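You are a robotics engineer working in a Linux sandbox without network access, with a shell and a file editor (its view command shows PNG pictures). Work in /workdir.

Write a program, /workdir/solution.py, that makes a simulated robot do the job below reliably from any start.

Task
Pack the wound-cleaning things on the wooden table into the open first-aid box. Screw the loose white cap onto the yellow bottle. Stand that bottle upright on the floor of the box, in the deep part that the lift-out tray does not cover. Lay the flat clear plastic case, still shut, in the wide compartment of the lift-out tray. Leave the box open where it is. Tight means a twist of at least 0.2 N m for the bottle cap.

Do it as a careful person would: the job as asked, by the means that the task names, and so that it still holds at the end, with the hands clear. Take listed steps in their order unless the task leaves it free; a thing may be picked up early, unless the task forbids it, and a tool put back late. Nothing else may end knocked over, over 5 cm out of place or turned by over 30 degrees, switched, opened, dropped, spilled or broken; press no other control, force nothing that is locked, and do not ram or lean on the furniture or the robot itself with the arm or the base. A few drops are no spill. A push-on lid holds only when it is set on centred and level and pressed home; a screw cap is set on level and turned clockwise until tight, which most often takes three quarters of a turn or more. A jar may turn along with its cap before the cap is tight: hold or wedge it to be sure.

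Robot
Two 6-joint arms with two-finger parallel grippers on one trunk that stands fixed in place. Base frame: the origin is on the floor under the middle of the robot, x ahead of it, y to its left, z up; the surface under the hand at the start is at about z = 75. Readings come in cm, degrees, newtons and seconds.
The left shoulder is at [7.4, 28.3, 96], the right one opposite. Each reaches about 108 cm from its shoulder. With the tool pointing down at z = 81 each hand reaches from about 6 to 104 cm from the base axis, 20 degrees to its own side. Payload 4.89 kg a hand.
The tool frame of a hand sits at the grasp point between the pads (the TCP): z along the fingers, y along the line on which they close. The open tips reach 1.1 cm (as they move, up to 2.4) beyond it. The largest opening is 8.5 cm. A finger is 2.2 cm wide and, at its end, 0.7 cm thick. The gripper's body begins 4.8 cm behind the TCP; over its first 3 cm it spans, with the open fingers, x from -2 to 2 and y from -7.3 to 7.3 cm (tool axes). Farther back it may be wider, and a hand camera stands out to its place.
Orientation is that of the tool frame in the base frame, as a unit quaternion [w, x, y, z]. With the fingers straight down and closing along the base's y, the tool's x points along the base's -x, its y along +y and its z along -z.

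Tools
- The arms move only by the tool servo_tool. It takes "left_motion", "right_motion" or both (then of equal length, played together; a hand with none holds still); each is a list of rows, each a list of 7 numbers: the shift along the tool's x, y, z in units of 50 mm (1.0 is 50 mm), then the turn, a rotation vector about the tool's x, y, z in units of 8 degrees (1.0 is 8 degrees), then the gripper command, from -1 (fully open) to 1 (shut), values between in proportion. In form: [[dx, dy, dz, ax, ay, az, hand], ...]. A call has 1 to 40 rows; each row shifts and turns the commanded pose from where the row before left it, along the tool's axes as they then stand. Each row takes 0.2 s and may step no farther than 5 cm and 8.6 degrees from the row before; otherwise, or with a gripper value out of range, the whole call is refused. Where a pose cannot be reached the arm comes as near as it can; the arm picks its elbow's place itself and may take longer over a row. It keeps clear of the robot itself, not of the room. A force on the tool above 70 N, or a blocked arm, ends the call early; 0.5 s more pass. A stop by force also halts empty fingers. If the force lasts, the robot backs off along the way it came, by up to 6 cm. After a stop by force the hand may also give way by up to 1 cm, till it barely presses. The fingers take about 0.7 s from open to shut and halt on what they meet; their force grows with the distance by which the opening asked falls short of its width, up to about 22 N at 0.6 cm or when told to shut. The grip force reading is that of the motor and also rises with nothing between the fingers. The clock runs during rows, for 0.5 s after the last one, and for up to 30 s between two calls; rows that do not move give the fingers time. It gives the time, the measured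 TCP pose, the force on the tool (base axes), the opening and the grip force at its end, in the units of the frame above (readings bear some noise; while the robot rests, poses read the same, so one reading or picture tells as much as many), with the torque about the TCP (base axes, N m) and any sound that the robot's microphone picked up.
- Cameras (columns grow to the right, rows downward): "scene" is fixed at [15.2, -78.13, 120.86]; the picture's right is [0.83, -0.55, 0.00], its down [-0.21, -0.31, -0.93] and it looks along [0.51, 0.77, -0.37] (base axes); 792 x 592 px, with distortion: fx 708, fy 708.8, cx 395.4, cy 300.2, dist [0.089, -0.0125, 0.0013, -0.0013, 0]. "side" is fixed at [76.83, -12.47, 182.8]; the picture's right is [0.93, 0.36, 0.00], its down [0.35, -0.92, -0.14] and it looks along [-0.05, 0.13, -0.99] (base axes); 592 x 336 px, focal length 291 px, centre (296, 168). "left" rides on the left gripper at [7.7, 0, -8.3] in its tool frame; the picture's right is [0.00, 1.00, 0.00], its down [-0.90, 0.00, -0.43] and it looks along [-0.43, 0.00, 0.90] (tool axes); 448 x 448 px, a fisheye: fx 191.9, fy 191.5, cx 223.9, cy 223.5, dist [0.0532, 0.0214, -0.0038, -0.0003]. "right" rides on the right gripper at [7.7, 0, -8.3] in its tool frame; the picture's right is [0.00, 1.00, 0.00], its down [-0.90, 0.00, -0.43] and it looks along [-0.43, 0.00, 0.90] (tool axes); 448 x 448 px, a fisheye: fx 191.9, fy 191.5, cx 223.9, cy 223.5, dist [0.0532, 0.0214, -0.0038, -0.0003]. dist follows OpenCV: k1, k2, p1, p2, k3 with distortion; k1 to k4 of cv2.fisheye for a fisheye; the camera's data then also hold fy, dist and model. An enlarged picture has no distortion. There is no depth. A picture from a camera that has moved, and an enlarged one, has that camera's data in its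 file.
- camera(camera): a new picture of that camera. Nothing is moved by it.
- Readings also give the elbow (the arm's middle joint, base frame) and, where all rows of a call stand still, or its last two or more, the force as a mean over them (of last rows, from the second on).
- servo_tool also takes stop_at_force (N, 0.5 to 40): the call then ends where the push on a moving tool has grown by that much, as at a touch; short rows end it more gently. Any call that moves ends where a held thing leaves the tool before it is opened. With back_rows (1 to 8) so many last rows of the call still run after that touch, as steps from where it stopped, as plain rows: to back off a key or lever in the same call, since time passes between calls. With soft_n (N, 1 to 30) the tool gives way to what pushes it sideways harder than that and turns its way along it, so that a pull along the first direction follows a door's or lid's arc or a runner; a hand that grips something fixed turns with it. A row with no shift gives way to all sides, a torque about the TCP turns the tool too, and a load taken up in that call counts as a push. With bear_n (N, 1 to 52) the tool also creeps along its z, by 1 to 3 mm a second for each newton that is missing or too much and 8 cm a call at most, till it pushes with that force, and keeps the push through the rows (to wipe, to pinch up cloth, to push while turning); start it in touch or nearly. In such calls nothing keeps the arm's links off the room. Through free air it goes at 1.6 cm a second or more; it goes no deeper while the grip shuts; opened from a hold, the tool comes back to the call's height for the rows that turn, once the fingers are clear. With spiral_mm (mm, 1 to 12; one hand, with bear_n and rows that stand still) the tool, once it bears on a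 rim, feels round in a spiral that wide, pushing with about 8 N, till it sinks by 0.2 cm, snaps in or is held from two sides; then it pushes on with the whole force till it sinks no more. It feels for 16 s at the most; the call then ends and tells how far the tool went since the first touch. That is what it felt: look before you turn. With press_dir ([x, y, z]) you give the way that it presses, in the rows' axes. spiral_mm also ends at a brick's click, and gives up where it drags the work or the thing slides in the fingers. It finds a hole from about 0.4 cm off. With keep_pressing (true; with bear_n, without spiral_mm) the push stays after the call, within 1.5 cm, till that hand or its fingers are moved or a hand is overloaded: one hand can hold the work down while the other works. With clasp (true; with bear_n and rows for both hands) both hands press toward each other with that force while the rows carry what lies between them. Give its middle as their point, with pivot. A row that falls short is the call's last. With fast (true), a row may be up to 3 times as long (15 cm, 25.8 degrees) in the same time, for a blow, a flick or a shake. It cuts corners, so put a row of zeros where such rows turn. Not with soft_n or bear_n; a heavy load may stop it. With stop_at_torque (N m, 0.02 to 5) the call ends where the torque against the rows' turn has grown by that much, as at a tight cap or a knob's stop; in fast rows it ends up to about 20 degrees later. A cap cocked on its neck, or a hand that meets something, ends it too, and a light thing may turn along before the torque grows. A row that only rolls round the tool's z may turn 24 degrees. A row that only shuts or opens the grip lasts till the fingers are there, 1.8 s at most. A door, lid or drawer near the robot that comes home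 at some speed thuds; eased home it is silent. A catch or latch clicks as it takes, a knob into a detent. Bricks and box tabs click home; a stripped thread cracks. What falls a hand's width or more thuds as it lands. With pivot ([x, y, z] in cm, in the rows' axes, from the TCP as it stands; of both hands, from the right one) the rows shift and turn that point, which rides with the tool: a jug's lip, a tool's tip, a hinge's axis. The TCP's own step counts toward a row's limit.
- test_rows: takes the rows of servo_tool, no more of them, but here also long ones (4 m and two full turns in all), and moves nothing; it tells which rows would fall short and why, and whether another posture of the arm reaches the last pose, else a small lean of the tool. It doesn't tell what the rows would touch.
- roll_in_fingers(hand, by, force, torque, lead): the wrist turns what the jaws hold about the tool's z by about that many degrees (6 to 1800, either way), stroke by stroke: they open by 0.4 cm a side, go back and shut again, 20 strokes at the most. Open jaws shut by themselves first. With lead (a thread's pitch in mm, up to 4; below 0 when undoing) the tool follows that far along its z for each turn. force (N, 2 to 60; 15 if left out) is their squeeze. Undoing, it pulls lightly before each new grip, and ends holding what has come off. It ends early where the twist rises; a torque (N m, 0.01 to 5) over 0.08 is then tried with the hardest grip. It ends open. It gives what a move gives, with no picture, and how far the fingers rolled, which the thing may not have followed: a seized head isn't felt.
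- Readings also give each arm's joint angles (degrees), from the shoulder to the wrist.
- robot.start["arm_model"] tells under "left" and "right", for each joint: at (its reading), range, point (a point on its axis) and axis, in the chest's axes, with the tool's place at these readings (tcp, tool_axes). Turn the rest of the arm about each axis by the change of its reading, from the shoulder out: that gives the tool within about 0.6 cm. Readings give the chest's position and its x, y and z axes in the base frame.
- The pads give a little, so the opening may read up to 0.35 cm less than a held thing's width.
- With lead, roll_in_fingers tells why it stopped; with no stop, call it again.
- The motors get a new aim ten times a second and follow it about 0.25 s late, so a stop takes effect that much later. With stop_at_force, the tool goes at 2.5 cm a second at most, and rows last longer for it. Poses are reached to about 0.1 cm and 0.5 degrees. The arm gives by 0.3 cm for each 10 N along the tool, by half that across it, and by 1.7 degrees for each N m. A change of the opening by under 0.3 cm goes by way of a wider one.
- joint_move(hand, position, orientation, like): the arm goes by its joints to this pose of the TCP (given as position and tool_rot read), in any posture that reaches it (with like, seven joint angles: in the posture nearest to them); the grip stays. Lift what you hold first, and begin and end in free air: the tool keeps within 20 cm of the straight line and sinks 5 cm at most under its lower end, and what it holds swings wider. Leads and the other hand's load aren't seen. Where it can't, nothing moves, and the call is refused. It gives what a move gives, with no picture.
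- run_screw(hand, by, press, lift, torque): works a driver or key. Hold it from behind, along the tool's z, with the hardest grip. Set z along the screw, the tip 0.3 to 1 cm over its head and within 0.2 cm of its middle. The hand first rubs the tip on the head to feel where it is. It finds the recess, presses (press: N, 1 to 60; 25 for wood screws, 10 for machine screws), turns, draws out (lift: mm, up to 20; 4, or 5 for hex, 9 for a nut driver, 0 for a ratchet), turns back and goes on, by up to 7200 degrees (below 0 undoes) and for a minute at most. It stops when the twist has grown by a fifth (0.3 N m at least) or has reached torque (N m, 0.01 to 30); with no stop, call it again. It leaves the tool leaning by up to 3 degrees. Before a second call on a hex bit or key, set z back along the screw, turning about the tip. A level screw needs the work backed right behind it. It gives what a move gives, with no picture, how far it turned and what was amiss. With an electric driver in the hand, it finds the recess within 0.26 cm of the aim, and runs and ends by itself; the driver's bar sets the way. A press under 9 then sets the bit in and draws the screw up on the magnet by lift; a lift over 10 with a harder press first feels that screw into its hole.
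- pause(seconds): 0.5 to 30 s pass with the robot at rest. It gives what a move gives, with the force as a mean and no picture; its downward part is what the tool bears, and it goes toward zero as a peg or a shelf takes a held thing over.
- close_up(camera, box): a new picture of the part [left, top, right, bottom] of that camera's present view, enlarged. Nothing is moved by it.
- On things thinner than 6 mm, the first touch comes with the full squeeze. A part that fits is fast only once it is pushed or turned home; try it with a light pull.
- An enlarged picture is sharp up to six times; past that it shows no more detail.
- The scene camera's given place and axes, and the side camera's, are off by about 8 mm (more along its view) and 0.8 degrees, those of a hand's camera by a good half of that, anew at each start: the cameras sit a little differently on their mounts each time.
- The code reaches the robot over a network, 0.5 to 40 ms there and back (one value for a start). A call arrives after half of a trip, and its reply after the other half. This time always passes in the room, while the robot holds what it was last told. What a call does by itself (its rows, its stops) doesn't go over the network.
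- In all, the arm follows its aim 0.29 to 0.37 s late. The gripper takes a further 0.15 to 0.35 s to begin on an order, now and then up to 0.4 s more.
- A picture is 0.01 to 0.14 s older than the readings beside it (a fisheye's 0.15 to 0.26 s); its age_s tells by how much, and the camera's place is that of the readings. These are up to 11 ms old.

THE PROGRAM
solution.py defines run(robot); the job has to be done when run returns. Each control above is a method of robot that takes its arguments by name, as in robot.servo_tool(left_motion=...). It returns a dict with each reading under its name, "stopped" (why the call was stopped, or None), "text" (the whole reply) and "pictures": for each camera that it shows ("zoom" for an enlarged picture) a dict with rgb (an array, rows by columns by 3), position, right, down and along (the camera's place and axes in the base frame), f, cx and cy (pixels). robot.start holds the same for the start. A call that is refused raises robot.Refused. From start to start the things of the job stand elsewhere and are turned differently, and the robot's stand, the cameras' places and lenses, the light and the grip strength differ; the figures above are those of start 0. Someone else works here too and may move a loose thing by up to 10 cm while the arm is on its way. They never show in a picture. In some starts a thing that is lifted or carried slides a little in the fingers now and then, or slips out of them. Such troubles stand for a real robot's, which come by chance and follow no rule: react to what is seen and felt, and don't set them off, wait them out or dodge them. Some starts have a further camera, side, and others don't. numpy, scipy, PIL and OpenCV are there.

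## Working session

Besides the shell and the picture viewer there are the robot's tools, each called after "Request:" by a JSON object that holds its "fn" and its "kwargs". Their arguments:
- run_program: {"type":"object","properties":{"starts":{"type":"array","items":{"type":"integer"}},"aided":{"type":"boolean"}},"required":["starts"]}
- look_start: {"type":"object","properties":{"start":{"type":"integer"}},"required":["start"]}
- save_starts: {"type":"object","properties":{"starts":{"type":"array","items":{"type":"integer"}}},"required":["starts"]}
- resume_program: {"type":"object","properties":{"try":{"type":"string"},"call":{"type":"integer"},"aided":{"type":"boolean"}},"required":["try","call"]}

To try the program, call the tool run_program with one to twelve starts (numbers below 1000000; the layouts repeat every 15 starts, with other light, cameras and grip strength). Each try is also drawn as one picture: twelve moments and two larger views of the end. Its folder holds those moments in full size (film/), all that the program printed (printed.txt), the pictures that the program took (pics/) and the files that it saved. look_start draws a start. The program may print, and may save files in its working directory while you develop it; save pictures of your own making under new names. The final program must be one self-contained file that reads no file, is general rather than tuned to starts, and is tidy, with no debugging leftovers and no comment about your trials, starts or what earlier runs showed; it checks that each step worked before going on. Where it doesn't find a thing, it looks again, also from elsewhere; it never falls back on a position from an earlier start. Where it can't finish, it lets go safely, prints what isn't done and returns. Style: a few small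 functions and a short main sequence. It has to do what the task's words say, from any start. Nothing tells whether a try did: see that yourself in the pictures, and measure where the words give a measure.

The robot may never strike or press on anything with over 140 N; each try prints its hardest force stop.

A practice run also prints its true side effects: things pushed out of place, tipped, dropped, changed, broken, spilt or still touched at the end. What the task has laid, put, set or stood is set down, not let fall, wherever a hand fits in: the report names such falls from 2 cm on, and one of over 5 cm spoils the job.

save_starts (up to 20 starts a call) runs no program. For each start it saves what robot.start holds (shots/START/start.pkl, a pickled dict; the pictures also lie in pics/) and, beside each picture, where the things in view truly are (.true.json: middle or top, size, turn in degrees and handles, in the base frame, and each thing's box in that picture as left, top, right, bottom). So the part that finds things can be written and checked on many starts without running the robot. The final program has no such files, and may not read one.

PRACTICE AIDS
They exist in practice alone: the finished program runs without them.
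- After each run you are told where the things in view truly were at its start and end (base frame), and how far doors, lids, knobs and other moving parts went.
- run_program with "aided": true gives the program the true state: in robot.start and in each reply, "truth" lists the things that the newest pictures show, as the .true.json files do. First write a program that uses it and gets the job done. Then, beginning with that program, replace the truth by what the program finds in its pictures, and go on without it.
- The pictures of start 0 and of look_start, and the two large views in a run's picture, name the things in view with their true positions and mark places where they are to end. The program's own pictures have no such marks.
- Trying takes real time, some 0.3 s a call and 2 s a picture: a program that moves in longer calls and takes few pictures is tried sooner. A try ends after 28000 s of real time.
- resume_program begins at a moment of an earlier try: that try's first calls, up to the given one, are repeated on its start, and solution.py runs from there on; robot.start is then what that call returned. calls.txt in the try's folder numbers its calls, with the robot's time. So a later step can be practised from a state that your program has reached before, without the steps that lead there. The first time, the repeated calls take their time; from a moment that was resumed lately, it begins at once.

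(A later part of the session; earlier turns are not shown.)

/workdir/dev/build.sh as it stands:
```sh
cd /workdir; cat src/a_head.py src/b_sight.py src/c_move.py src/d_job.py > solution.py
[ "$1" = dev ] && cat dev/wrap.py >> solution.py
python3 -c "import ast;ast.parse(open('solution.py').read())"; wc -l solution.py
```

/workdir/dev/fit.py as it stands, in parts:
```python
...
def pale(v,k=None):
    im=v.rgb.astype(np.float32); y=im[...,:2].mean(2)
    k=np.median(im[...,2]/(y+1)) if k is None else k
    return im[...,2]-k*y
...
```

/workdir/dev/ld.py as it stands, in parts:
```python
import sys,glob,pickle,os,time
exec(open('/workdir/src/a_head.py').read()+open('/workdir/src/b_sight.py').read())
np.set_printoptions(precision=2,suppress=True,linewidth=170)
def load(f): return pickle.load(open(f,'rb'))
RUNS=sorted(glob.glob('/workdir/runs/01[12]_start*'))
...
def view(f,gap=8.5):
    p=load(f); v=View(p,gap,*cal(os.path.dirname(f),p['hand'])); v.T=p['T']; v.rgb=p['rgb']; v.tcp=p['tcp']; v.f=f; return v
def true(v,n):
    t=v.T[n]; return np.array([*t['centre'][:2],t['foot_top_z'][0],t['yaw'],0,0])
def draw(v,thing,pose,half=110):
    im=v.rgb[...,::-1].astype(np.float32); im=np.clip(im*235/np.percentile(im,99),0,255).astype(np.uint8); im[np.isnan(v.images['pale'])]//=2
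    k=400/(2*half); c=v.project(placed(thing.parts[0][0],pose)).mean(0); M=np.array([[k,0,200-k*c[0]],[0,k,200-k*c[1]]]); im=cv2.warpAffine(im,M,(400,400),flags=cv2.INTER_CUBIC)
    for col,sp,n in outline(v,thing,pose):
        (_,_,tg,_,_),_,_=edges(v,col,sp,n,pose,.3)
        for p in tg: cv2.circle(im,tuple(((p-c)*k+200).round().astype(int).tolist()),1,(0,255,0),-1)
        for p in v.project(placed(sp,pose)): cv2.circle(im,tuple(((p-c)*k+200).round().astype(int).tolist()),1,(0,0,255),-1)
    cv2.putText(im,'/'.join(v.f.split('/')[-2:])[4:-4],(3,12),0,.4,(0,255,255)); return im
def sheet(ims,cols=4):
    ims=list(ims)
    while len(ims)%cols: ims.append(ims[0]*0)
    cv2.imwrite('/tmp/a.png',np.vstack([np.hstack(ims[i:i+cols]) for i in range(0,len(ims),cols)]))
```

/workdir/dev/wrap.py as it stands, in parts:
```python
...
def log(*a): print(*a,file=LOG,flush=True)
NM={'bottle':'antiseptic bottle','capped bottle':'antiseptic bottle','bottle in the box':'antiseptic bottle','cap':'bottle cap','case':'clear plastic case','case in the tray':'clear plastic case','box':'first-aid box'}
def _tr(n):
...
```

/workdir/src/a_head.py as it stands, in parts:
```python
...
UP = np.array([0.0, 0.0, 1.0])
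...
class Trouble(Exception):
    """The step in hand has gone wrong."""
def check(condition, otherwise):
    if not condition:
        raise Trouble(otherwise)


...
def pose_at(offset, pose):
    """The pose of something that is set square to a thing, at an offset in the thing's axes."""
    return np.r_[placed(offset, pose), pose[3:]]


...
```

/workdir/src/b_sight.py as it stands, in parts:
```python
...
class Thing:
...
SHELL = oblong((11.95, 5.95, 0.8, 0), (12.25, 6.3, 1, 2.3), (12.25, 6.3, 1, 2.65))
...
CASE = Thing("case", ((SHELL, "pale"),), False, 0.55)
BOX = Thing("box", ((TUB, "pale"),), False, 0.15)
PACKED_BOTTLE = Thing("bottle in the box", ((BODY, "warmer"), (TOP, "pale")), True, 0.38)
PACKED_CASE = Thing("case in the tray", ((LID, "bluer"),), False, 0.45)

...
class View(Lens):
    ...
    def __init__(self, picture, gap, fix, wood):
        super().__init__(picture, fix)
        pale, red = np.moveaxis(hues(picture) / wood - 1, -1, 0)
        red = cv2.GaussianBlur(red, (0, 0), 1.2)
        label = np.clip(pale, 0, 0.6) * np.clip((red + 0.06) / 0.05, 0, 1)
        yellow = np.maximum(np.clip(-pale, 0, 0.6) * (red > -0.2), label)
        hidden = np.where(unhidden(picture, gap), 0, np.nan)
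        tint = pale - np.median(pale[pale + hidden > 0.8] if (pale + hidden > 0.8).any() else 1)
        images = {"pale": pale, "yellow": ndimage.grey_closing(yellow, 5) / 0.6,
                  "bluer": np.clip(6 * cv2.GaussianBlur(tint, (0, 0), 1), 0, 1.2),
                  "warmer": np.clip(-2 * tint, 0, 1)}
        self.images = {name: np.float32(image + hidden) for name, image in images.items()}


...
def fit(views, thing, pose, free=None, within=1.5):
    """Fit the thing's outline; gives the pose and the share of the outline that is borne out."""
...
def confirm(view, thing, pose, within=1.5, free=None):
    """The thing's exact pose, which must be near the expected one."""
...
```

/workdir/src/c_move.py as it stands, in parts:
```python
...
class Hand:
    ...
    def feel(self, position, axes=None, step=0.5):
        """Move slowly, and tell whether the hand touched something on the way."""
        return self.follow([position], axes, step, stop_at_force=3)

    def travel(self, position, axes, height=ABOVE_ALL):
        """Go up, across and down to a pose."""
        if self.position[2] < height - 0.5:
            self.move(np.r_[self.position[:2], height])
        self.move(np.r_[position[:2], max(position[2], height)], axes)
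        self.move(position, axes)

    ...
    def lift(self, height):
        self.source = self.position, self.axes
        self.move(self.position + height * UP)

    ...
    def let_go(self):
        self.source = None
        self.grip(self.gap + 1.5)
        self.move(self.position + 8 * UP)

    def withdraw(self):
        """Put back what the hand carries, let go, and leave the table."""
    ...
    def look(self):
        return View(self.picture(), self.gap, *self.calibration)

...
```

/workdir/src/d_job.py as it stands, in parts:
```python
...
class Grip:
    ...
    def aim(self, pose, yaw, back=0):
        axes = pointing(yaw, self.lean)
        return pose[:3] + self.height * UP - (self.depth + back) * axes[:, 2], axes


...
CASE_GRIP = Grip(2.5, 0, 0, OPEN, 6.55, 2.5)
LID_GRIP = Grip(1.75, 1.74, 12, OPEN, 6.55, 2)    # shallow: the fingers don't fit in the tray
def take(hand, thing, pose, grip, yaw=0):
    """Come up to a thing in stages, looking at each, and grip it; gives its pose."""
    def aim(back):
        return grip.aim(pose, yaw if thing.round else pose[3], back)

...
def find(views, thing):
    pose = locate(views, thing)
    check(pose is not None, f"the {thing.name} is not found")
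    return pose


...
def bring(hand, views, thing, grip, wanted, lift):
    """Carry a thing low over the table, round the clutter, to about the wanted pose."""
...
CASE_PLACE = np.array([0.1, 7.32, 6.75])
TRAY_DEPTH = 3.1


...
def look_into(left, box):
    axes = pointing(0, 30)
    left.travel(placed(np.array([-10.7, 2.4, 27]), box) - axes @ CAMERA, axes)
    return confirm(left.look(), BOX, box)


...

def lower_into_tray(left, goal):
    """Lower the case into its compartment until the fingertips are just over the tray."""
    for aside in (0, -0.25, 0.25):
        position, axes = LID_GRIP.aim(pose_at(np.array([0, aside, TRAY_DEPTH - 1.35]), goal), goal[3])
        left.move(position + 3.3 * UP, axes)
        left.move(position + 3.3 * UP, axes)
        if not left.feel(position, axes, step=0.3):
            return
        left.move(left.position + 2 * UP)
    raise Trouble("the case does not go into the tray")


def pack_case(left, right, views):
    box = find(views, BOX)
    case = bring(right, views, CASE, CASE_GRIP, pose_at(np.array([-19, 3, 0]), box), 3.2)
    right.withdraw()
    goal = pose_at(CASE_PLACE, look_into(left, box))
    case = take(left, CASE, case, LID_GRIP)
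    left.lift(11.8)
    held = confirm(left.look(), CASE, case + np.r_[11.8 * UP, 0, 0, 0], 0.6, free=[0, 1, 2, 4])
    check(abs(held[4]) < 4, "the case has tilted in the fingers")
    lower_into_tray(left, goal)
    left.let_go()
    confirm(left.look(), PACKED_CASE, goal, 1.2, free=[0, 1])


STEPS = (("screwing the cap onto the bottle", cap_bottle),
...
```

```bash
cd /workdir; grep -E "FIT|ROUTE|TROUBLE|TEXT|stop|bear" runs/013_start15/log.txt | cut -c1-260
```

```text
   FIT#10 cap x10 [61.97 23.16 75.    0.    0.    0.  ] sup 0.95 d0.17 cap[62.0, 22.9] z75.0 y-90 t0
   FIT#10 bottle x10 [54.74  4.37 75.    0.    0.    0.  ] sup 0.82 d0.29 bottle[54.8, 4.3] z75.0 y-70 t0
   FIT#11 bottle x1 [54.84  4.42 75.    0.    0.    0.  ] sup 0.95 d0.11 bottle[54.8, 4.3] z75.0 y-70 t0
  72.6 l n14 [54.68  4.37 86.8 ] yaw0 gap8.54 F [-0.9 -0.1 -0.2] T [0.02 0.   0.03] j6 25 {'stop_at_force': 3} 
   FIT#12 bottle x1 [54.8   4.39 75.    0.    0.    0.  ] sup 0.90 d0.05 bottle[54.8, 4.3] z75.0 y-70 t0
  77.1 l n13 [54.79  4.43 81.66] yaw-0 gap8.54 F [ 0.9  0.3 -0.3] T [ 0.01 -0.06  0.01] j6 25 {'stop_at_force': 3} 
   FIT#13 bottle x1 [54.83  4.44 75.    0.    0.    0.  ] sup 0.82 d0.06 bottle[54.8, 4.3] z75.0 y-70 t0
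   ROUTE [54.83  4.44] -> [42.  2.] wanted [42.  2.] least room 8.0
  86.4 l n13 [41.99  1.82 81.7 ] yaw0 gap4.26 F [ 0.4 -0.1  0.6] T [ 0.02 -0.01 -0.04] j6 34 {'stop_at_force': 3} stopped in row 9 (left hand): the force on the tool changed by as much as w bottle[42.0, 1.8] z75.0 y-70 t0 cap[62.0, 22.9] z75.0 y-90 t0 case[64.
   FIT#14 bottle x1 [41.85  1.97 75.    0.    0.    0.  ] sup 0.95 d0.15 bottle[41.9, 1.9] z75.0 y-70 t0
 110.5 r n15 [44.07 -2.74 80.53] yaw-68 gap8.53 F [-0.6  0.5  0.4] T [-0.02  0.   -0.03] j6 37 {'stop_at_force': 3} 
   FIT#15 bottle x1 [41.86  1.97 75.    0.    0.    0.  ] sup 0.85 d0.01 bottle[41.9, 1.9] z75.0 y-70 t0
 114.8 r n12 [42.02  1.25 79.67] yaw-68 gap8.53 F [ 0.2 -0.5 -0.1] T [ 0.02 -0.01  0.  ] j6 46 {'stop_at_force': 3} 
   FIT#16 bottle x1 [41.88  2.01 75.    0.    0.    0.  ] sup 0.86 d0.04 bottle[41.9, 1.9] z75.0 y-70 t0
   FIT#17 bottle x1 [41.79  1.92 75.    0.    0.    0.  ] sup 0.75 d0.23 bottle[41.8, 1.9] z75.0 y-69 t0
   FIT#18 cap x1 [61.98 23.11 75.    0.    0.    0.  ] sup 1.00 d0.06 cap[62.0, 22.9] z75.0 y-90 t0
 130.4 l n15 [62.07 23.32 79.88] yaw60 gap5.48 F [-0.1  0.6 -0.3] T [0. 0. 0.] j6 65 {'stop_at_force': 3} 
   FIT#19 cap x1 [61.94 23.08 75.    0.    0.    0.  ] sup 1.00 d0.04 cap[62.0, 22.9] z75.0 y-90 t0
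 133.4 l n6 [61.87 22.91 77.89] yaw60 gap5.48 F [ 0.  -0.7  0. ] T [-0.03  0.    0.  ] j6 66 {'stop_at_force': 3} 
   FIT#20 cap x1 [61.91 23.11 75.    0.    0.    0.  ] sup 1.00 d0.04 cap[62.0, 22.9] z75.0 y-90 t0
 146.4 l n19 [41.91  1.81 87.4 ] yaw60 gap2.72 F [-0.2 -0.3 -0.5] T [0.01 0.01 0.01] j6 94 {'stop_at_force': 3} stopped in row 6 (left hand): the force on the tool changed by as much as w bottle[41.8, 1.9] z75.0 y-69 t0 cap[42.0, 1.8] z84.5 y-91 t0 case[64.7, 
 151.0 l n2 [41.74  1.84 86.2 ] yaw60 gap2.72 F [-0.3 -1.  -0.1] T [ 0.04 -0.04 -0.01] j6 94 {'bear_n': 8, 'spiral_mm': 4} stopped in row 2 (left hand): it sank and bears again, or is held from two  bottle[41.8, 1.9] z75.0 y-69 t0 cap[41.8, 1.9] z83.3 y-91 t0 
       TEXT ['the left tool went since the first touch: [-0.16, 0.06, -1.17]']
 161.1 l n29 [41.83  1.93 85.78] yaw-114 gap2.71 F [-1.3 -0.3  3.2] T [ 0.    0.   -0.01] j6 -80 {'bear_n': 5, 'stop_at_torque': 0.25}  bottle[41.8, 1.9] z75.0 y-69 t0 cap[41.8, 2.0] z83.2 y95 t0 case[64.7, -42.4] z75.0 y-71 t0
 177.1 l n29 [41.78  1.89 85.7 ] yaw-113 gap2.75 F [-0.1  0.2  0.9] T [-0.08  0.03  0.03] j6 -80 {'bear_n': 5, 'stop_at_torque': 0.25} stopped in row 29 (left hand): the torque grew by the amount asked; the com bottle[41.8, 1.9] z75.0 y-69 t0 cap[41.8, 1.8] z8
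   FIT#21 capped bottle x1 [41.81  1.87 75.    0.    0.    0.  ] sup 0.72 d0.05 bottle[41.8, 1.9] z75.0 y-69 t0
   FIT#21 cap x1 [41.81  1.87 82.99  0.    0.    0.  ] sup 0.88 d0.00 cap[41.8, 1.9] z83.0 y-88 t0
   FIT#31 box x10 [90.4  13.69 75.    1.17  0.    0.  ] sup 0.64 d1.13 box[90.7, 13.9] z75.0 y-89 t0
   FIT#31 capped bottle x10 [41.89  1.98 75.    0.    0.    0.  ] sup 0.82 d0.61 bottle[41.8, 1.9] z75.0 y-69 t0
   FIT#32 capped bottle x1 [41.86  2.02 75.    0.    0.    0.  ] sup 0.92 d0.04 bottle[41.8, 1.9] z75.0 y-69 t0
 268.0 l n15 [41.56  1.96 86.79] yaw-0 gap8.54 F [0.1 0.1 0.5] T [-0.04  0.03  0.01] j6 34 {'stop_at_force': 3} 
   FIT#33 capped bottle x1 [41.79  2.02 75.    0.    0.    0.  ] sup 0.94 d0.07 bottle[41.8, 1.9] z75.0 y-69 t0
 272.5 l n13 [41.8   2.01 81.86] yaw-0 gap8.54 F [0.6 0.  0. ] T [ 0.02  0.02 -0.01] j6 33 {'stop_at_force': 3} 
   FIT#34 capped bottle x1 [41.92  2.05 75.    0.    0.    0.  ] sup 0.82 d0.13 bottle[41.8, 1.9] z75.0 y-69 t0
   ROUTE [41.92  2.05] -> [74.5  9.5] wanted [74.49  9.36] least room 7.9
 282.9 l n11 [74.64  9.57 81.89] yaw1 gap4.29 F [-0.6  0.1  0.4] T [ 0.01 -0.01  0.02] j6 17 {'stop_at_force': 3} stopped in row 7 (left hand): the force on the tool changed by as much as w bottle[74.6, 9.6] z75.0 y-68 t1 cap[74.6, 9.4] z83.0 y-87 t1 case[64.7
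   FIT#35 box x1 [90.15 13.95 75.    0.38  0.    0.  ] sup 0.38 d0.37 box[90.7, 13.9] z75.0 y-89 t0
   FIT#36 capped bottle x1 [74.75  9.7  75.    1.17  0.    0.  ] sup 0.54 d0.32 bottle[74.6, 9.6] z75.0 y-68 t0
 302.1 l n15 [73.2   9.79 87.74] yaw-10 gap5.54 F [-0.9 -0.3  0.1] T [ 0.   -0.03 -0.02] j6 5 {'stop_at_force': 3} 
   FIT#37 capped bottle x1 [74.39  9.74 75.    1.17  0.    0.  ] sup 0.60 d0.35 bottle[74.6, 9.6] z75.0 y-68 t0
 305.6 l n8 [73.65  9.98 85.14] yaw-10 gap5.54 F [-0.3  0.4  0.2] T [-0.02  0.06  0.03] j6 6 {'stop_at_force': 3} 
   FIT#38 capped bottle x1 [74.41  9.71 75.    1.17  0.    0.  ] sup 0.55 d0.03 bottle[74.6, 9.6] z75.0 y-68 t0
 318.1 l n23 [88.39  8.48 87.29] yaw-10 gap3.04 F [-0.6  0.7 -0.7] T [ 0.02 -0.02  0.01] j6 4 {'stop_at_force': 3}  bottle[89.4, 8.3] z77.1 y-69 t1 cap[89.4, 8.4] z85.1 y-88 t1 case[64.7, -42.4] z75.0 y-71 t0
 320.7 l n14 [88.29  8.3  85.44] yaw-10 gap3.04 F [-1.1 -0.2  0.3] T [ 0.01  0.02 -0.01] j6 4 {'stop_at_force': 3} stopped in row 10 (left hand): the force on the tool changed by as much as  bottle[89.3, 8.2] z75.3 y-69 t1 cap[89.3, 8.2] z83.3 y-88 t1 case[64.
   FIT#39 bottle in the box x1 [89.05  8.27 75.3   0.38  0.    0.  ] sup 0.53 d0.03 bottle[89.2, 8.1] z75.3 y-69 t0
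   FIT#49 box x10 [90.38 13.7  75.    1.35  0.    0.  ] sup 0.63 d1.12 box[90.7, 13.9] z75.0 y-89 t0
   FIT#49 box x10 [90.3  19.94 75.    0.68  0.    0.  ] sup 0.31 d0.80 box[90.7, 13.9] z75.0 y-89 t0
   FIT#49 box x10 [ 96.28 -41.95  75.   -59.59   0.     0.  ] sup 0.19 d10.15 box[90.7, 13.9] z75.0 y-89 t0
   FIT#49 case x10 [ 64.76 -42.41  75.   -70.43   0.     0.  ] sup 0.85 d0.28 case[64.7, -42.4] z75.0 y-71 t0
   FIT#50 case x1 [ 64.74 -42.33  75.   -70.55   0.     0.  ] sup 0.81 d0.09 case[64.7, -42.4] z75.0 y-71 t0
 401.0 r n14 [ 64.51 -42.28  80.  ] yaw-71 gap8.46 F [ 0.1  0.1 -0.4] T [-0.01 -0.02 -0.02] j6 57 {'stop_at_force': 3} 
   FIT#51 case x1 [ 64.79 -42.42  75.   -70.61   0.     0.  ] sup 0.92 d0.10 case[64.7, -42.4] z75.0 y-71 t0
 404.5 r n8 [ 64.99 -42.36  77.61] yaw-71 gap8.46 F [ 0.3 -0.3  0.2] T [-0.02 -0.03  0.  ] j6 57 {'stop_at_force': 3} 
   FIT#52 case x1 [ 64.79 -42.39  75.   -70.64   0.     0.  ] sup 0.93 d0.02 case[64.7, -42.4] z75.0 y-71 t0
   ROUTE [ 64.79 -42.39] -> [71.5 16.5] wanted [71.31 16.25] least room 7.9
 417.4 r n6 [71.3  16.58 79.24] yaw1 gap6.58 F [ 0.6 -0.3 -1. ] T [ 0.01 -0.03  0.03] j6 32 {'stop_at_force': 3}  bottle[89.2, 8.1] z75.3 y-69 t0 cap[89.2, 8.0] z83.3 y-88 t0 case[71.3, 16.7] z76.6 y2 t0
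 419.8 r n14 [71.12 16.41 77.66] yaw1 gap6.58 F [-0.5 -0.5  0. ] T [-0.04  0.02 -0.02] j6 32 {'stop_at_force': 3} stopped in row 9 (right hand): the force on the tool changed by as much as  bottle[89.2, 8.1] z75.3 y-69 t0 cap[89.2, 8.0] z83.3 y-88 t0 case[71.2
   FIT#53 box x1 [90.17 14.03 75.    0.5   0.    0.  ] sup 0.38 d0.39 box[90.7, 13.9] z75.0 y-89 t0
   FIT#54 case x1 [71.15 16.75 75.    1.38  0.    0.  ] sup 0.80 d0.43 case[71.2, 16.5] z75.0 y2 t0
 449.3 l n14 [70.48 16.67 80.3 ] yaw1 gap8.45 F [ 0.3 -0.2 -0.5] T [0.   0.   0.03] j6 12 {'stop_at_force': 3} 
   FIT#55 case x1 [71.16 16.75 75.    1.17  0.    0.  ] sup 0.84 d0.01 case[71.2, 16.5] z75.0 y2 t0
 452.4 l n6 [70.78 16.67 78.43] yaw1 gap8.45 F [ 0.4 -1.2 -0.1] T [ 0.01  0.   -0.02] j6 12 {'stop_at_force': 3} 
   FIT#56 case x1 [71.14 16.74 75.    1.27  0.    0.  ] sup 0.84 d0.02 case[71.2, 16.5] z75.0 y2 t0
   FIT#57 case x1 [71.05 17.14 87.25  1.27 -4.    0.  ] sup 0.66 d0.41 case[71.1, 16.9] z86.8 y2 t0
 465.6 l n13 [89.97 21.21 86.91] yaw1 gap6.56 F [-0.4  1.2 -0.8] T [ 0.   -0.01 -0.01] j6 6 {'stop_at_force': 3}  bottle[89.2, 8.1] z75.3 y-69 t0 cap[89.2, 8.0] z83.3 y-88 t0 case[90.4, 21.3] z83.4 y1 t1
   FIT#58 case in the tray x1 [90.56 21.41 81.75  0.5   0.    0.  ] sup 0.78 d0.36 case[90.4, 21.3] z81.7 y0 t0
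```

View /workdir/runs/013_start15/film.png

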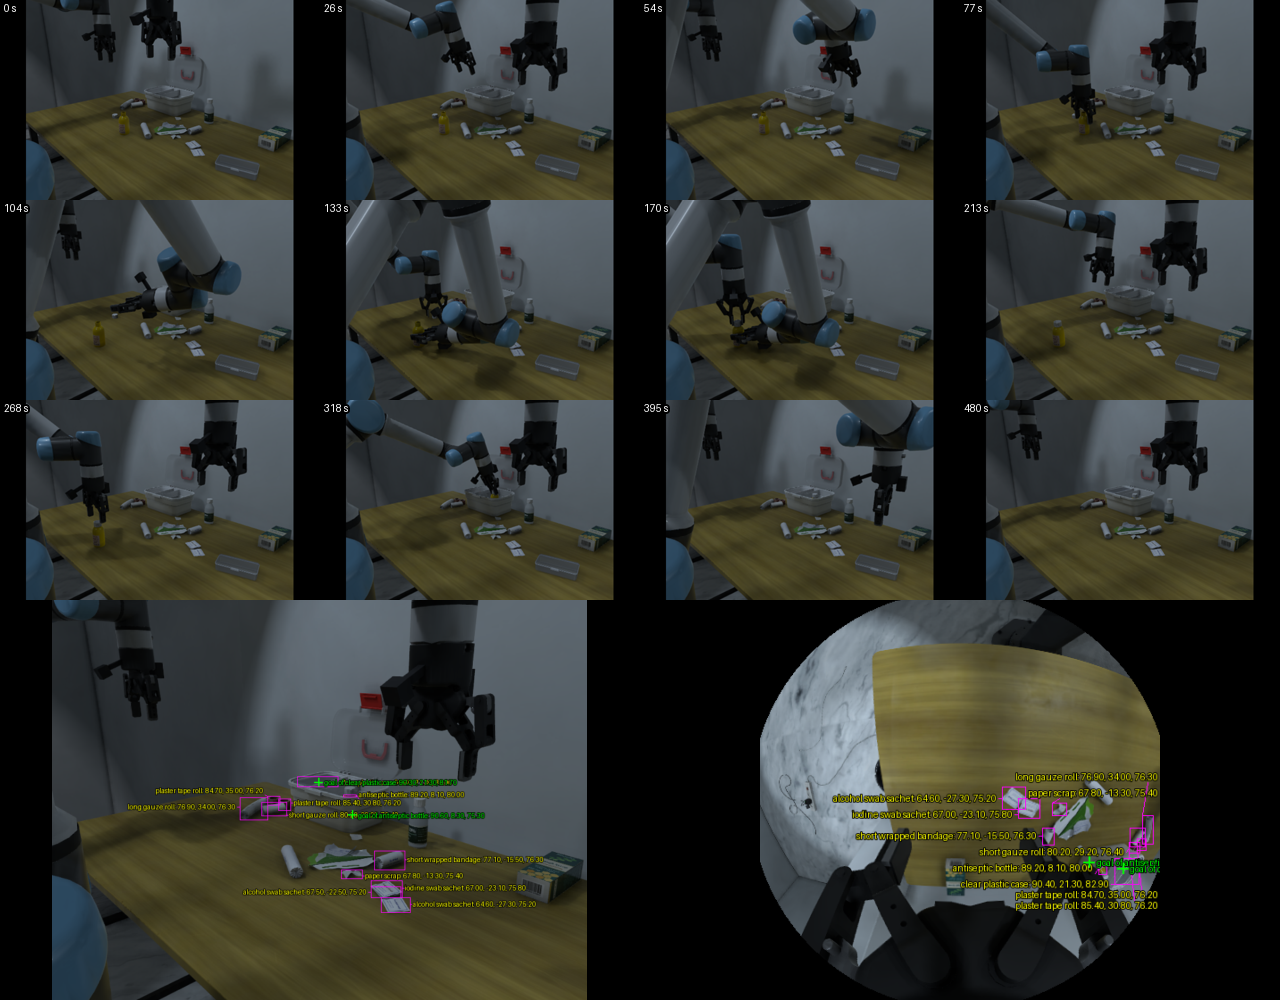

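```bash
cd /workdir && cat > dev/t11.py <<'E'
exec(open('/workdir/dev/ld.py').read())
ims=[]
HELD=Thing('case',((SHELL,'bluer'),),False,.4)
for d in RUNS:
    o=[]
    for tag in ('lover','lin'):
        v=view(glob.glob(f'{d}/*_{tag}.pkl')[-1],6.55); T=true(v,'clear plastic case'); T[3]=wrap(T[3],180)
        p,s=fit([v],HELD,T+[.3,0,.2,0,0,0],free=(0,1,2,4),within=.8)
        q,s2=fit([v],HELD,T+[.3,0,0,0,0,0],free=(0,1),within=.8)
        o.append(f'{(p-T).round(1)} {s:.2f} {(q-T)[:2]} {s2:.2f} t{v.T["clear plastic case"]["tilt"]} |')
        if len(ims)<8 and tag=='lover': ims+=[draw(v,HELD,p,120),cv2.resize(cv2.cvtColor(np.uint8(np.nan_to_num(v.images['bluer'])*200),cv2.COLOR_GRAY2BGR)[104:344,104:344],(400,400))]
    print(d[-7:],*o)
sheet(ims)
E
sed -i 's/^def load(f)/def wrap(a,p=360): return (a+p\/2)%p-p\/2\ndef load(f)/' dev/ld.py; python3 dev/t11.py
```

```text
_start1 [ 0.3  0.2 -0.2  0.  -2.   0. ] 0.81 [0.23 0.16] 0.78 t0 | [ 0.5  0.1 -0.2  0.  -1.3  0. ] 0.82 [0.32 0.12] 0.80 t0 |
_start2 [ 0.4  0.2 -0.2  0.  -2.5  0. ] 0.80 [0.31 0.1 ] 0.69 t1 | [ 0.5  0.2 -0.2  0.  -2.4  0. ] 0.69 [0.34 0.2 ] 0.63 t1 |
_start3 [ 1.2 -0.1 -0.2  0.  -0.6  0. ] 0.82 [ 1.06 -0.12] 0.77 t2 | [ 1.3 -0.2 -0.3  0.  -0.6  0. ] 0.81 [ 1.1  -0.13] 0.76 t2 |
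start10 [ 0.2 -0.1 -0.2  0.  -2.6  0. ] 0.86 [ 0.11 -0.09] 0.81 t0 | [ 0.4 -0.  -0.3  0.  -2.3  0. ] 0.85 [ 0.26 -0.12] 0.82 t0 |
start11 [ 0.3 -0.1 -0.2  0.  -1.3  0. ] 0.81 [ 0.16 -0.12] 0.78 t0 | [ 0.3  0.1 -0.2  0.  -0.6  0. ] 0.85 [0.2 0. ] 0.67 t0 |
start12 [ 0.3  0.  -0.3  0.  -3.4  0. ] 0.82 [0.21 0.02] 0.68 t0 | [ 1.1 -0.  -0.3  0.  -3.1  0. ] 0.84 [0.93 0.02] 0.70 t2 |
start13 [ 0.4 -0.1 -0.2  0.  -1.2  0. ] 0.78 [ 0.25 -0.13] 0.74 t1 | [ 0.4 -0.1 -0.2  0.  -0.8  0. ] 0.73 [ 0.33 -0.12] 0.67 t1 |
start14 [ 0.3  0.  -0.3  0.  -2.1  0. ] 0.82 [0.15 0.11] 0.67 t1 | [ 0.4  0.1 -0.2  0.  -0.5  0. ] 0.90 [0.32 0.07] 0.85 t2 |
_start4 [ 0.3  0.  -0.2  0.  -1.4  0. ] 0.82 [ 0.15 -0.08] 0.74 t0 | [ 0.4 -0.  -0.2  0.  -1.7  0. ] 0.65 [ 0.2  -0.17] 0.69 t0 |
_start5 [ 0.3  0.  -0.2  0.  -2.3  0. ] 0.82 [0.18 0.02] 0.69 t1 | [ 1.3  0.  -0.5  0.   0.4  0. ] 0.73 [ 0.22 -0.05] 0.69 t0 |
_start7 [ 0.2  0.1 -0.4  0.  -1.8  0. ] 0.79 [0.07 0.12] 0.52 t0 | [ 0.3  0.1 -0.3  0.  -2.   0. ] 0.84 [0.21 0.27] 0.66 t0 |
_start8 [ 0.3 -0.  -0.2  0.  -1.4  0. ] 0.65 [ 0.19 -0.11] 0.60 t0 | [ 0.4 -0.1 -0.2  0.  -0.8  0. ] 0.57 [ 0.21 -0.1 ] 0.57 t0 |
_start9 [ 0.8  0.1  1.   0.  -9.   0. ] 0.74 [0.93 0.21] 0.37 t12 | [ 0.8  0.1  1.1  0.  -9.3  0. ] 0.74 [0.9  0.18] 0.33 t12 |
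```

View /tmp/a.png

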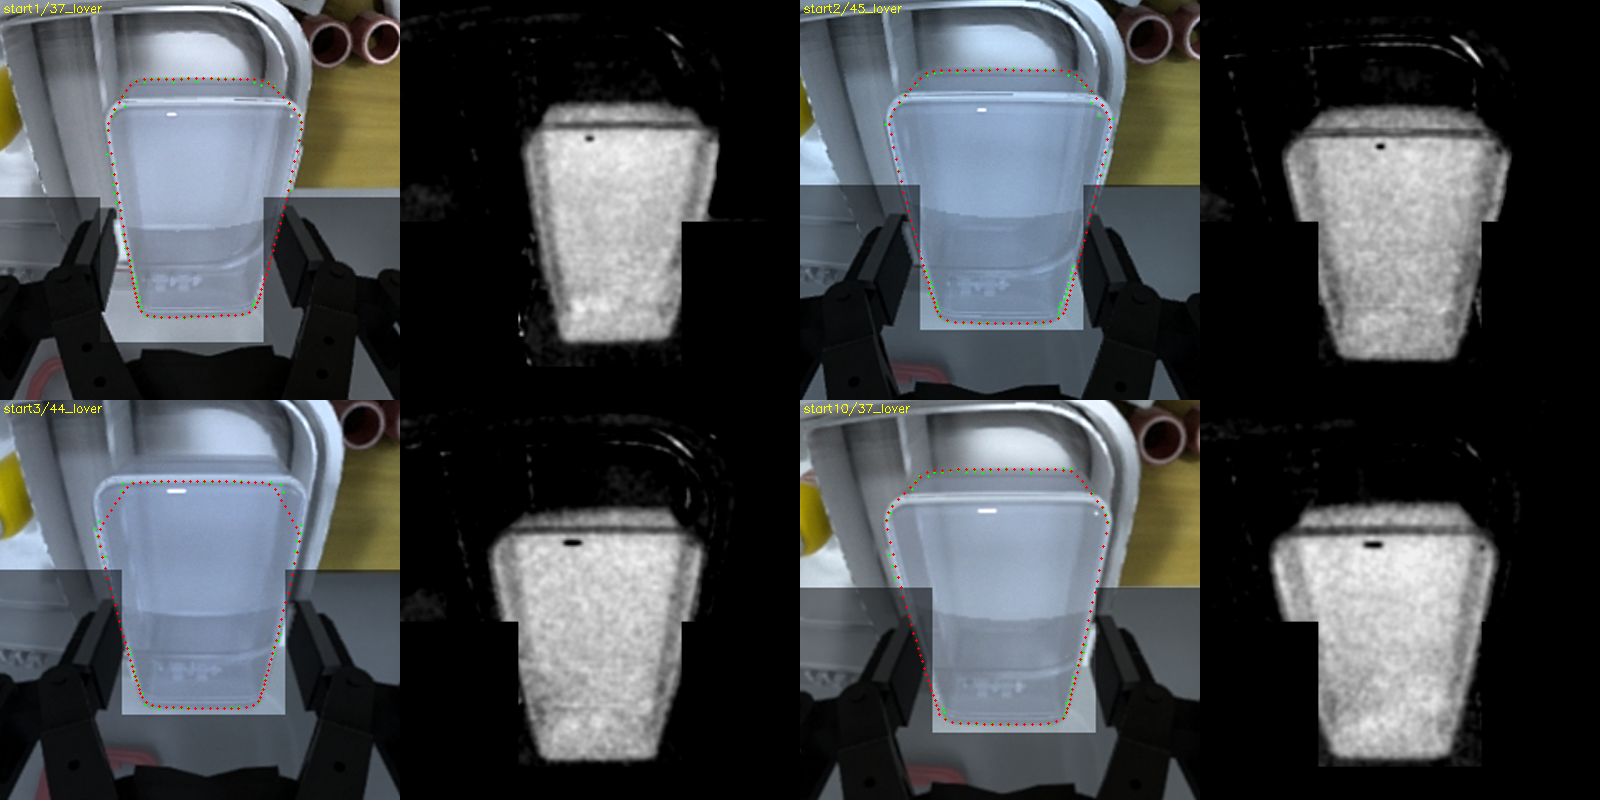

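```bash
cd /workdir && python3 - <<'E'
s=open('src/b_sight.py').read()
a=s.index('        tint = pale - np.median'); b=s.index('        self.images = {name')
s=s[:a]+'''        tint = pale - np.median(np.append(pale[pale + hidden > 0.8], 1))
        bluer = ndimage.grey_closing(cv2.GaussianBlur(tint, (0, 0), 1), 7)
        images = {"pale": pale, "yellow": ndimage.grey_closing(yellow, 5) / 0.6,
                  "bluer": np.clip(6 * bluer, 0, 1), "warmer": np.clip(-2 * tint, 0, 1)}
'''+s[b:]
s=s.replace('PACKED_CASE =','HELD_CASE = Thing("case in the hand", ((SHELL, "bluer"),), False, 0.4)\nPACKED_CASE =')
open('src/b_sight.py','w').write(s)
s=open('dev/wrap.py').read().replace("'case in the tray':","'case in the hand':'clear plastic case','case in the tray':"); open('dev/wrap.py','w').write(s)
E
python3 dev/t11.py; cat > dev/t10.py <<'E'
exec(open('/workdir/dev/ld.py').read())
for d in RUNS:
    v=view(glob.glob(f'{d}/*_ldone.pkl')[-1],7.3); B=true(v,'first-aid box'); B[3]+=90; B[0]-=.44
    C=pose_at(np.array([.1,7.3,6.75]),B); q,s2=fit([v],PACKED_CASE,C,free=(0,1),within=1.2); print(d[-7:],(q-C)[:2],round(s2,2),end=' | ')
E
python3 dev/t10.py
```

```text
_start1 [ 0.3  0.2 -0.3  0.  -2.2  0. ] 0.81 [0.2  0.19] 0.82 t0 | [ 0.5  0.1 -0.3  0.  -1.8  0. ] 0.77 [0.31 0.14] 0.71 t0 |
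_start2 [ 0.4  0.2 -0.2  0.  -2.3  0. ] 0.81 [0.29 0.13] 0.67 t1 | [ 0.5  0.2 -0.2  0.  -2.2  0. ] 0.70 [0.33 0.22] 0.56 t1 |
_start3 [ 0.4 -0.1 -0.2  0.  -4.6  0. ] 0.73 [ 0.21 -0.11] 0.58 t2 | [ 0.5 -0.2 -0.2  0.  -3.9  0. ] 0.61 [ 0.38 -0.27] 0.56 t2 |
start10 [ 0.3 -0.1 -0.2  0.  -2.7  0. ] 0.85 [ 0.11 -0.11] 0.78 t0 | [ 0.4 -0.  -0.3  0.  -2.2  0. ] 0.86 [ 0.25 -0.17] 0.72 t0 |
start11 [ 0.3 -0.1 -0.2  0.  -1.4  0. ] 0.81 [ 0.16 -0.14] 0.81 t0 | [ 0.3  0.  -0.3  0.  -0.9  0. ] 0.82 [ 0.19 -0.03] 0.64 t0 |
start12 [ 0.3  0.  -0.3  0.  -3.4  0. ] 0.80 [0.22 0.02] 0.67 t0 | [ 1.2 -0.  -0.3  0.  -3.   0. ] 0.80 [0.95 0.01] 0.63 t2 |
start13 [ 0.4 -0.1 -0.2  0.  -1.3  0. ] 0.78 [ 0.28 -0.18] 0.76 t1 | [ 0.4 -0.2 -0.2  0.  -0.9  0. ] 0.73 [ 0.31 -0.16] 0.61 t1 |
start14 [ 0.4  0.1 -0.3  0.  -2.   0. ] 0.81 [0.14 0.17] 0.61 t1 | [ 0.4  0.1 -0.2  0.  -0.5  0. ] 0.87 [0.31 0.08] 0.79 t2 |
_start4 [ 0.3 -0.  -0.2  0.  -1.4  0. ] 0.78 [ 0.14 -0.09] 0.71 t0 | [ 0.4 -0.1 -0.3  0.  -1.9  0. ] 0.66 [ 0.19 -0.18] 0.69 t0 |
_start5 [ 0.3  0.1 -0.2  0.  -2.1  0. ] 0.78 [0.18 0.01] 0.68 t1 | [ 0.4  0.  -0.4  0.  -2.2  0. ] 0.81 [ 0.2  -0.02] 0.57 t0 |
_start7 [ 0.2  0.1 -0.4  0.  -1.7  0. ] 0.78 [-0.03  0.29] 0.57 t0 | [ 0.3  0.1 -0.4  0.  -1.3  0. ] 0.76 [0.19 0.28] 0.58 t0 |
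_start8 [ 0.3 -0.1 -0.2  0.  -1.8  0. ] 0.67 [ 0.17 -0.08] 0.56 t0 | [ 0.3 -0.1 -0.2  0.  -1.2  0. ] 0.60 [ 0.17 -0.1 ] 0.49 t0 |
_start9 [ 0.8  0.1  1.   0.  -8.9  0. ] 0.74 [0.94 0.2 ] 0.37 t12 | [ 0.8  0.1  1.   0.  -9.   0. ] 0.72 [0.91 0.18] 0.35 t12 |
_start1 [ 0.31 -0.02] 0.79 | _start2 [0.31 0.3 ] 0.64 | _start3 [ 0.29 -0.16] 0.85 | start10 [ 0.1  -0.06] 0.79 | start11 [0.52 0.17] 0.85 | start12 [0. 0.] 0.0 | start13 [ 0.53 -0.31] 0.75 | start14 [ 0.06 -0.23] 0.54 | _start4 [ 0.09 -0.01] 0.77 | _start5 [0.25 0.34] 0.61 | _start7 [0.14 0.28] 0.79 | _start8 [ 0.26 -0.28] 0.8 | _start9 [0.37 0.06] 0.63 | 
```

```bash
cd /workdir && python3 - <<'E'
s=open('src/d_job.py').read()
a=s.index('def lower_into_tray'); b=s.index('STEPS = ')
s=s[:a]+'''def lower_into_tray(left, goal):
    """Lower the case into its compartment until the fingertips are just over the tray."""
    for aside in (0, -0.25, 0.25):
        inside = pose_at(np.array([0, aside, LAST_BIT]), goal)
        position, axes = LID_GRIP.aim(inside, goal[3])
        left.travel(position + 3.3 * UP, axes, position[2] + 3.3)
        if not left.feel(position, axes, step=0.3):
            pitch = confirm(left.look(), HELD_CASE, inside, 1.2, free=[0, 1, 2, 4])[4]
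            check(abs(pitch) < 8, "the case has tilted in the fingers")
            return
    raise Trouble("the case does not go into the tray")


def pack_case(left, right, views):
    box = find(views, BOX)
    case = bring(right, views, CASE, CASE_GRIP, pose_at(np.array([-19, 3, 0]), box), 3.2)
    right.withdraw()
    goal = pose_at(CASE_PLACE, look_into(left, box))
    take(left, CASE, case, LID_GRIP)
    left.lift(11.8)
    lower_into_tray(left, goal)
    left.let_go()
    confirm(left.look(), PACKED_CASE, goal, 1.2, free=[0, 1])


'''+s[b:]
s=s.replace("TRAY_DEPTH = 3.1\n","LAST_BIT = 1.75                                  # of the case's way, where the fingers can't follow\n")
open('src/d_job.py','w').write(s)
E
cat > dev/rep.py <<'E'
import sys,re,glob,collections,numpy as np
S=collections.defaultdict(list)
for d in sys.argv[1:]:
    L=open(d+'/log.txt').read().split('\n'); out=[]
    for i,l in enumerate(L):
        m=re.match(r'\s+FIT#(\d+) (.*?) x1 \[(.*?)\] sup (\S+) d(\S+)',l)
        if m: S[m[2]].append((float(m[4]),d.split('start')[1]+'#'+m[1]))
        if 'TROUBLE' in l: out.append('\n    '+l[:110]+'\n      '+L[i-1][:250])
        if 'spiral' in l: out.append('spiral')
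        if 'stop_at_torque' in l: out.append('turn'+('!' if 'torque grew' in l else ''))
        if 'ROUTE' in l: out.append('room'+l.split()[-1])
    T=[float(re.search(r'T \[(.*?)\]',l)[1].split()[2]) for l in L if ' l n6 ' in l and 'stop_at' not in l and 'gap2.' in l and 'T [' in l]
    print(d[5:],*out,'twist',[t for t in T if abs(t)>.1])
for k,v in S.items(): print(k,'lowest support',sorted(v)[:4])
E
sh dev/build.sh dev
```

```text
721 solution.py
```

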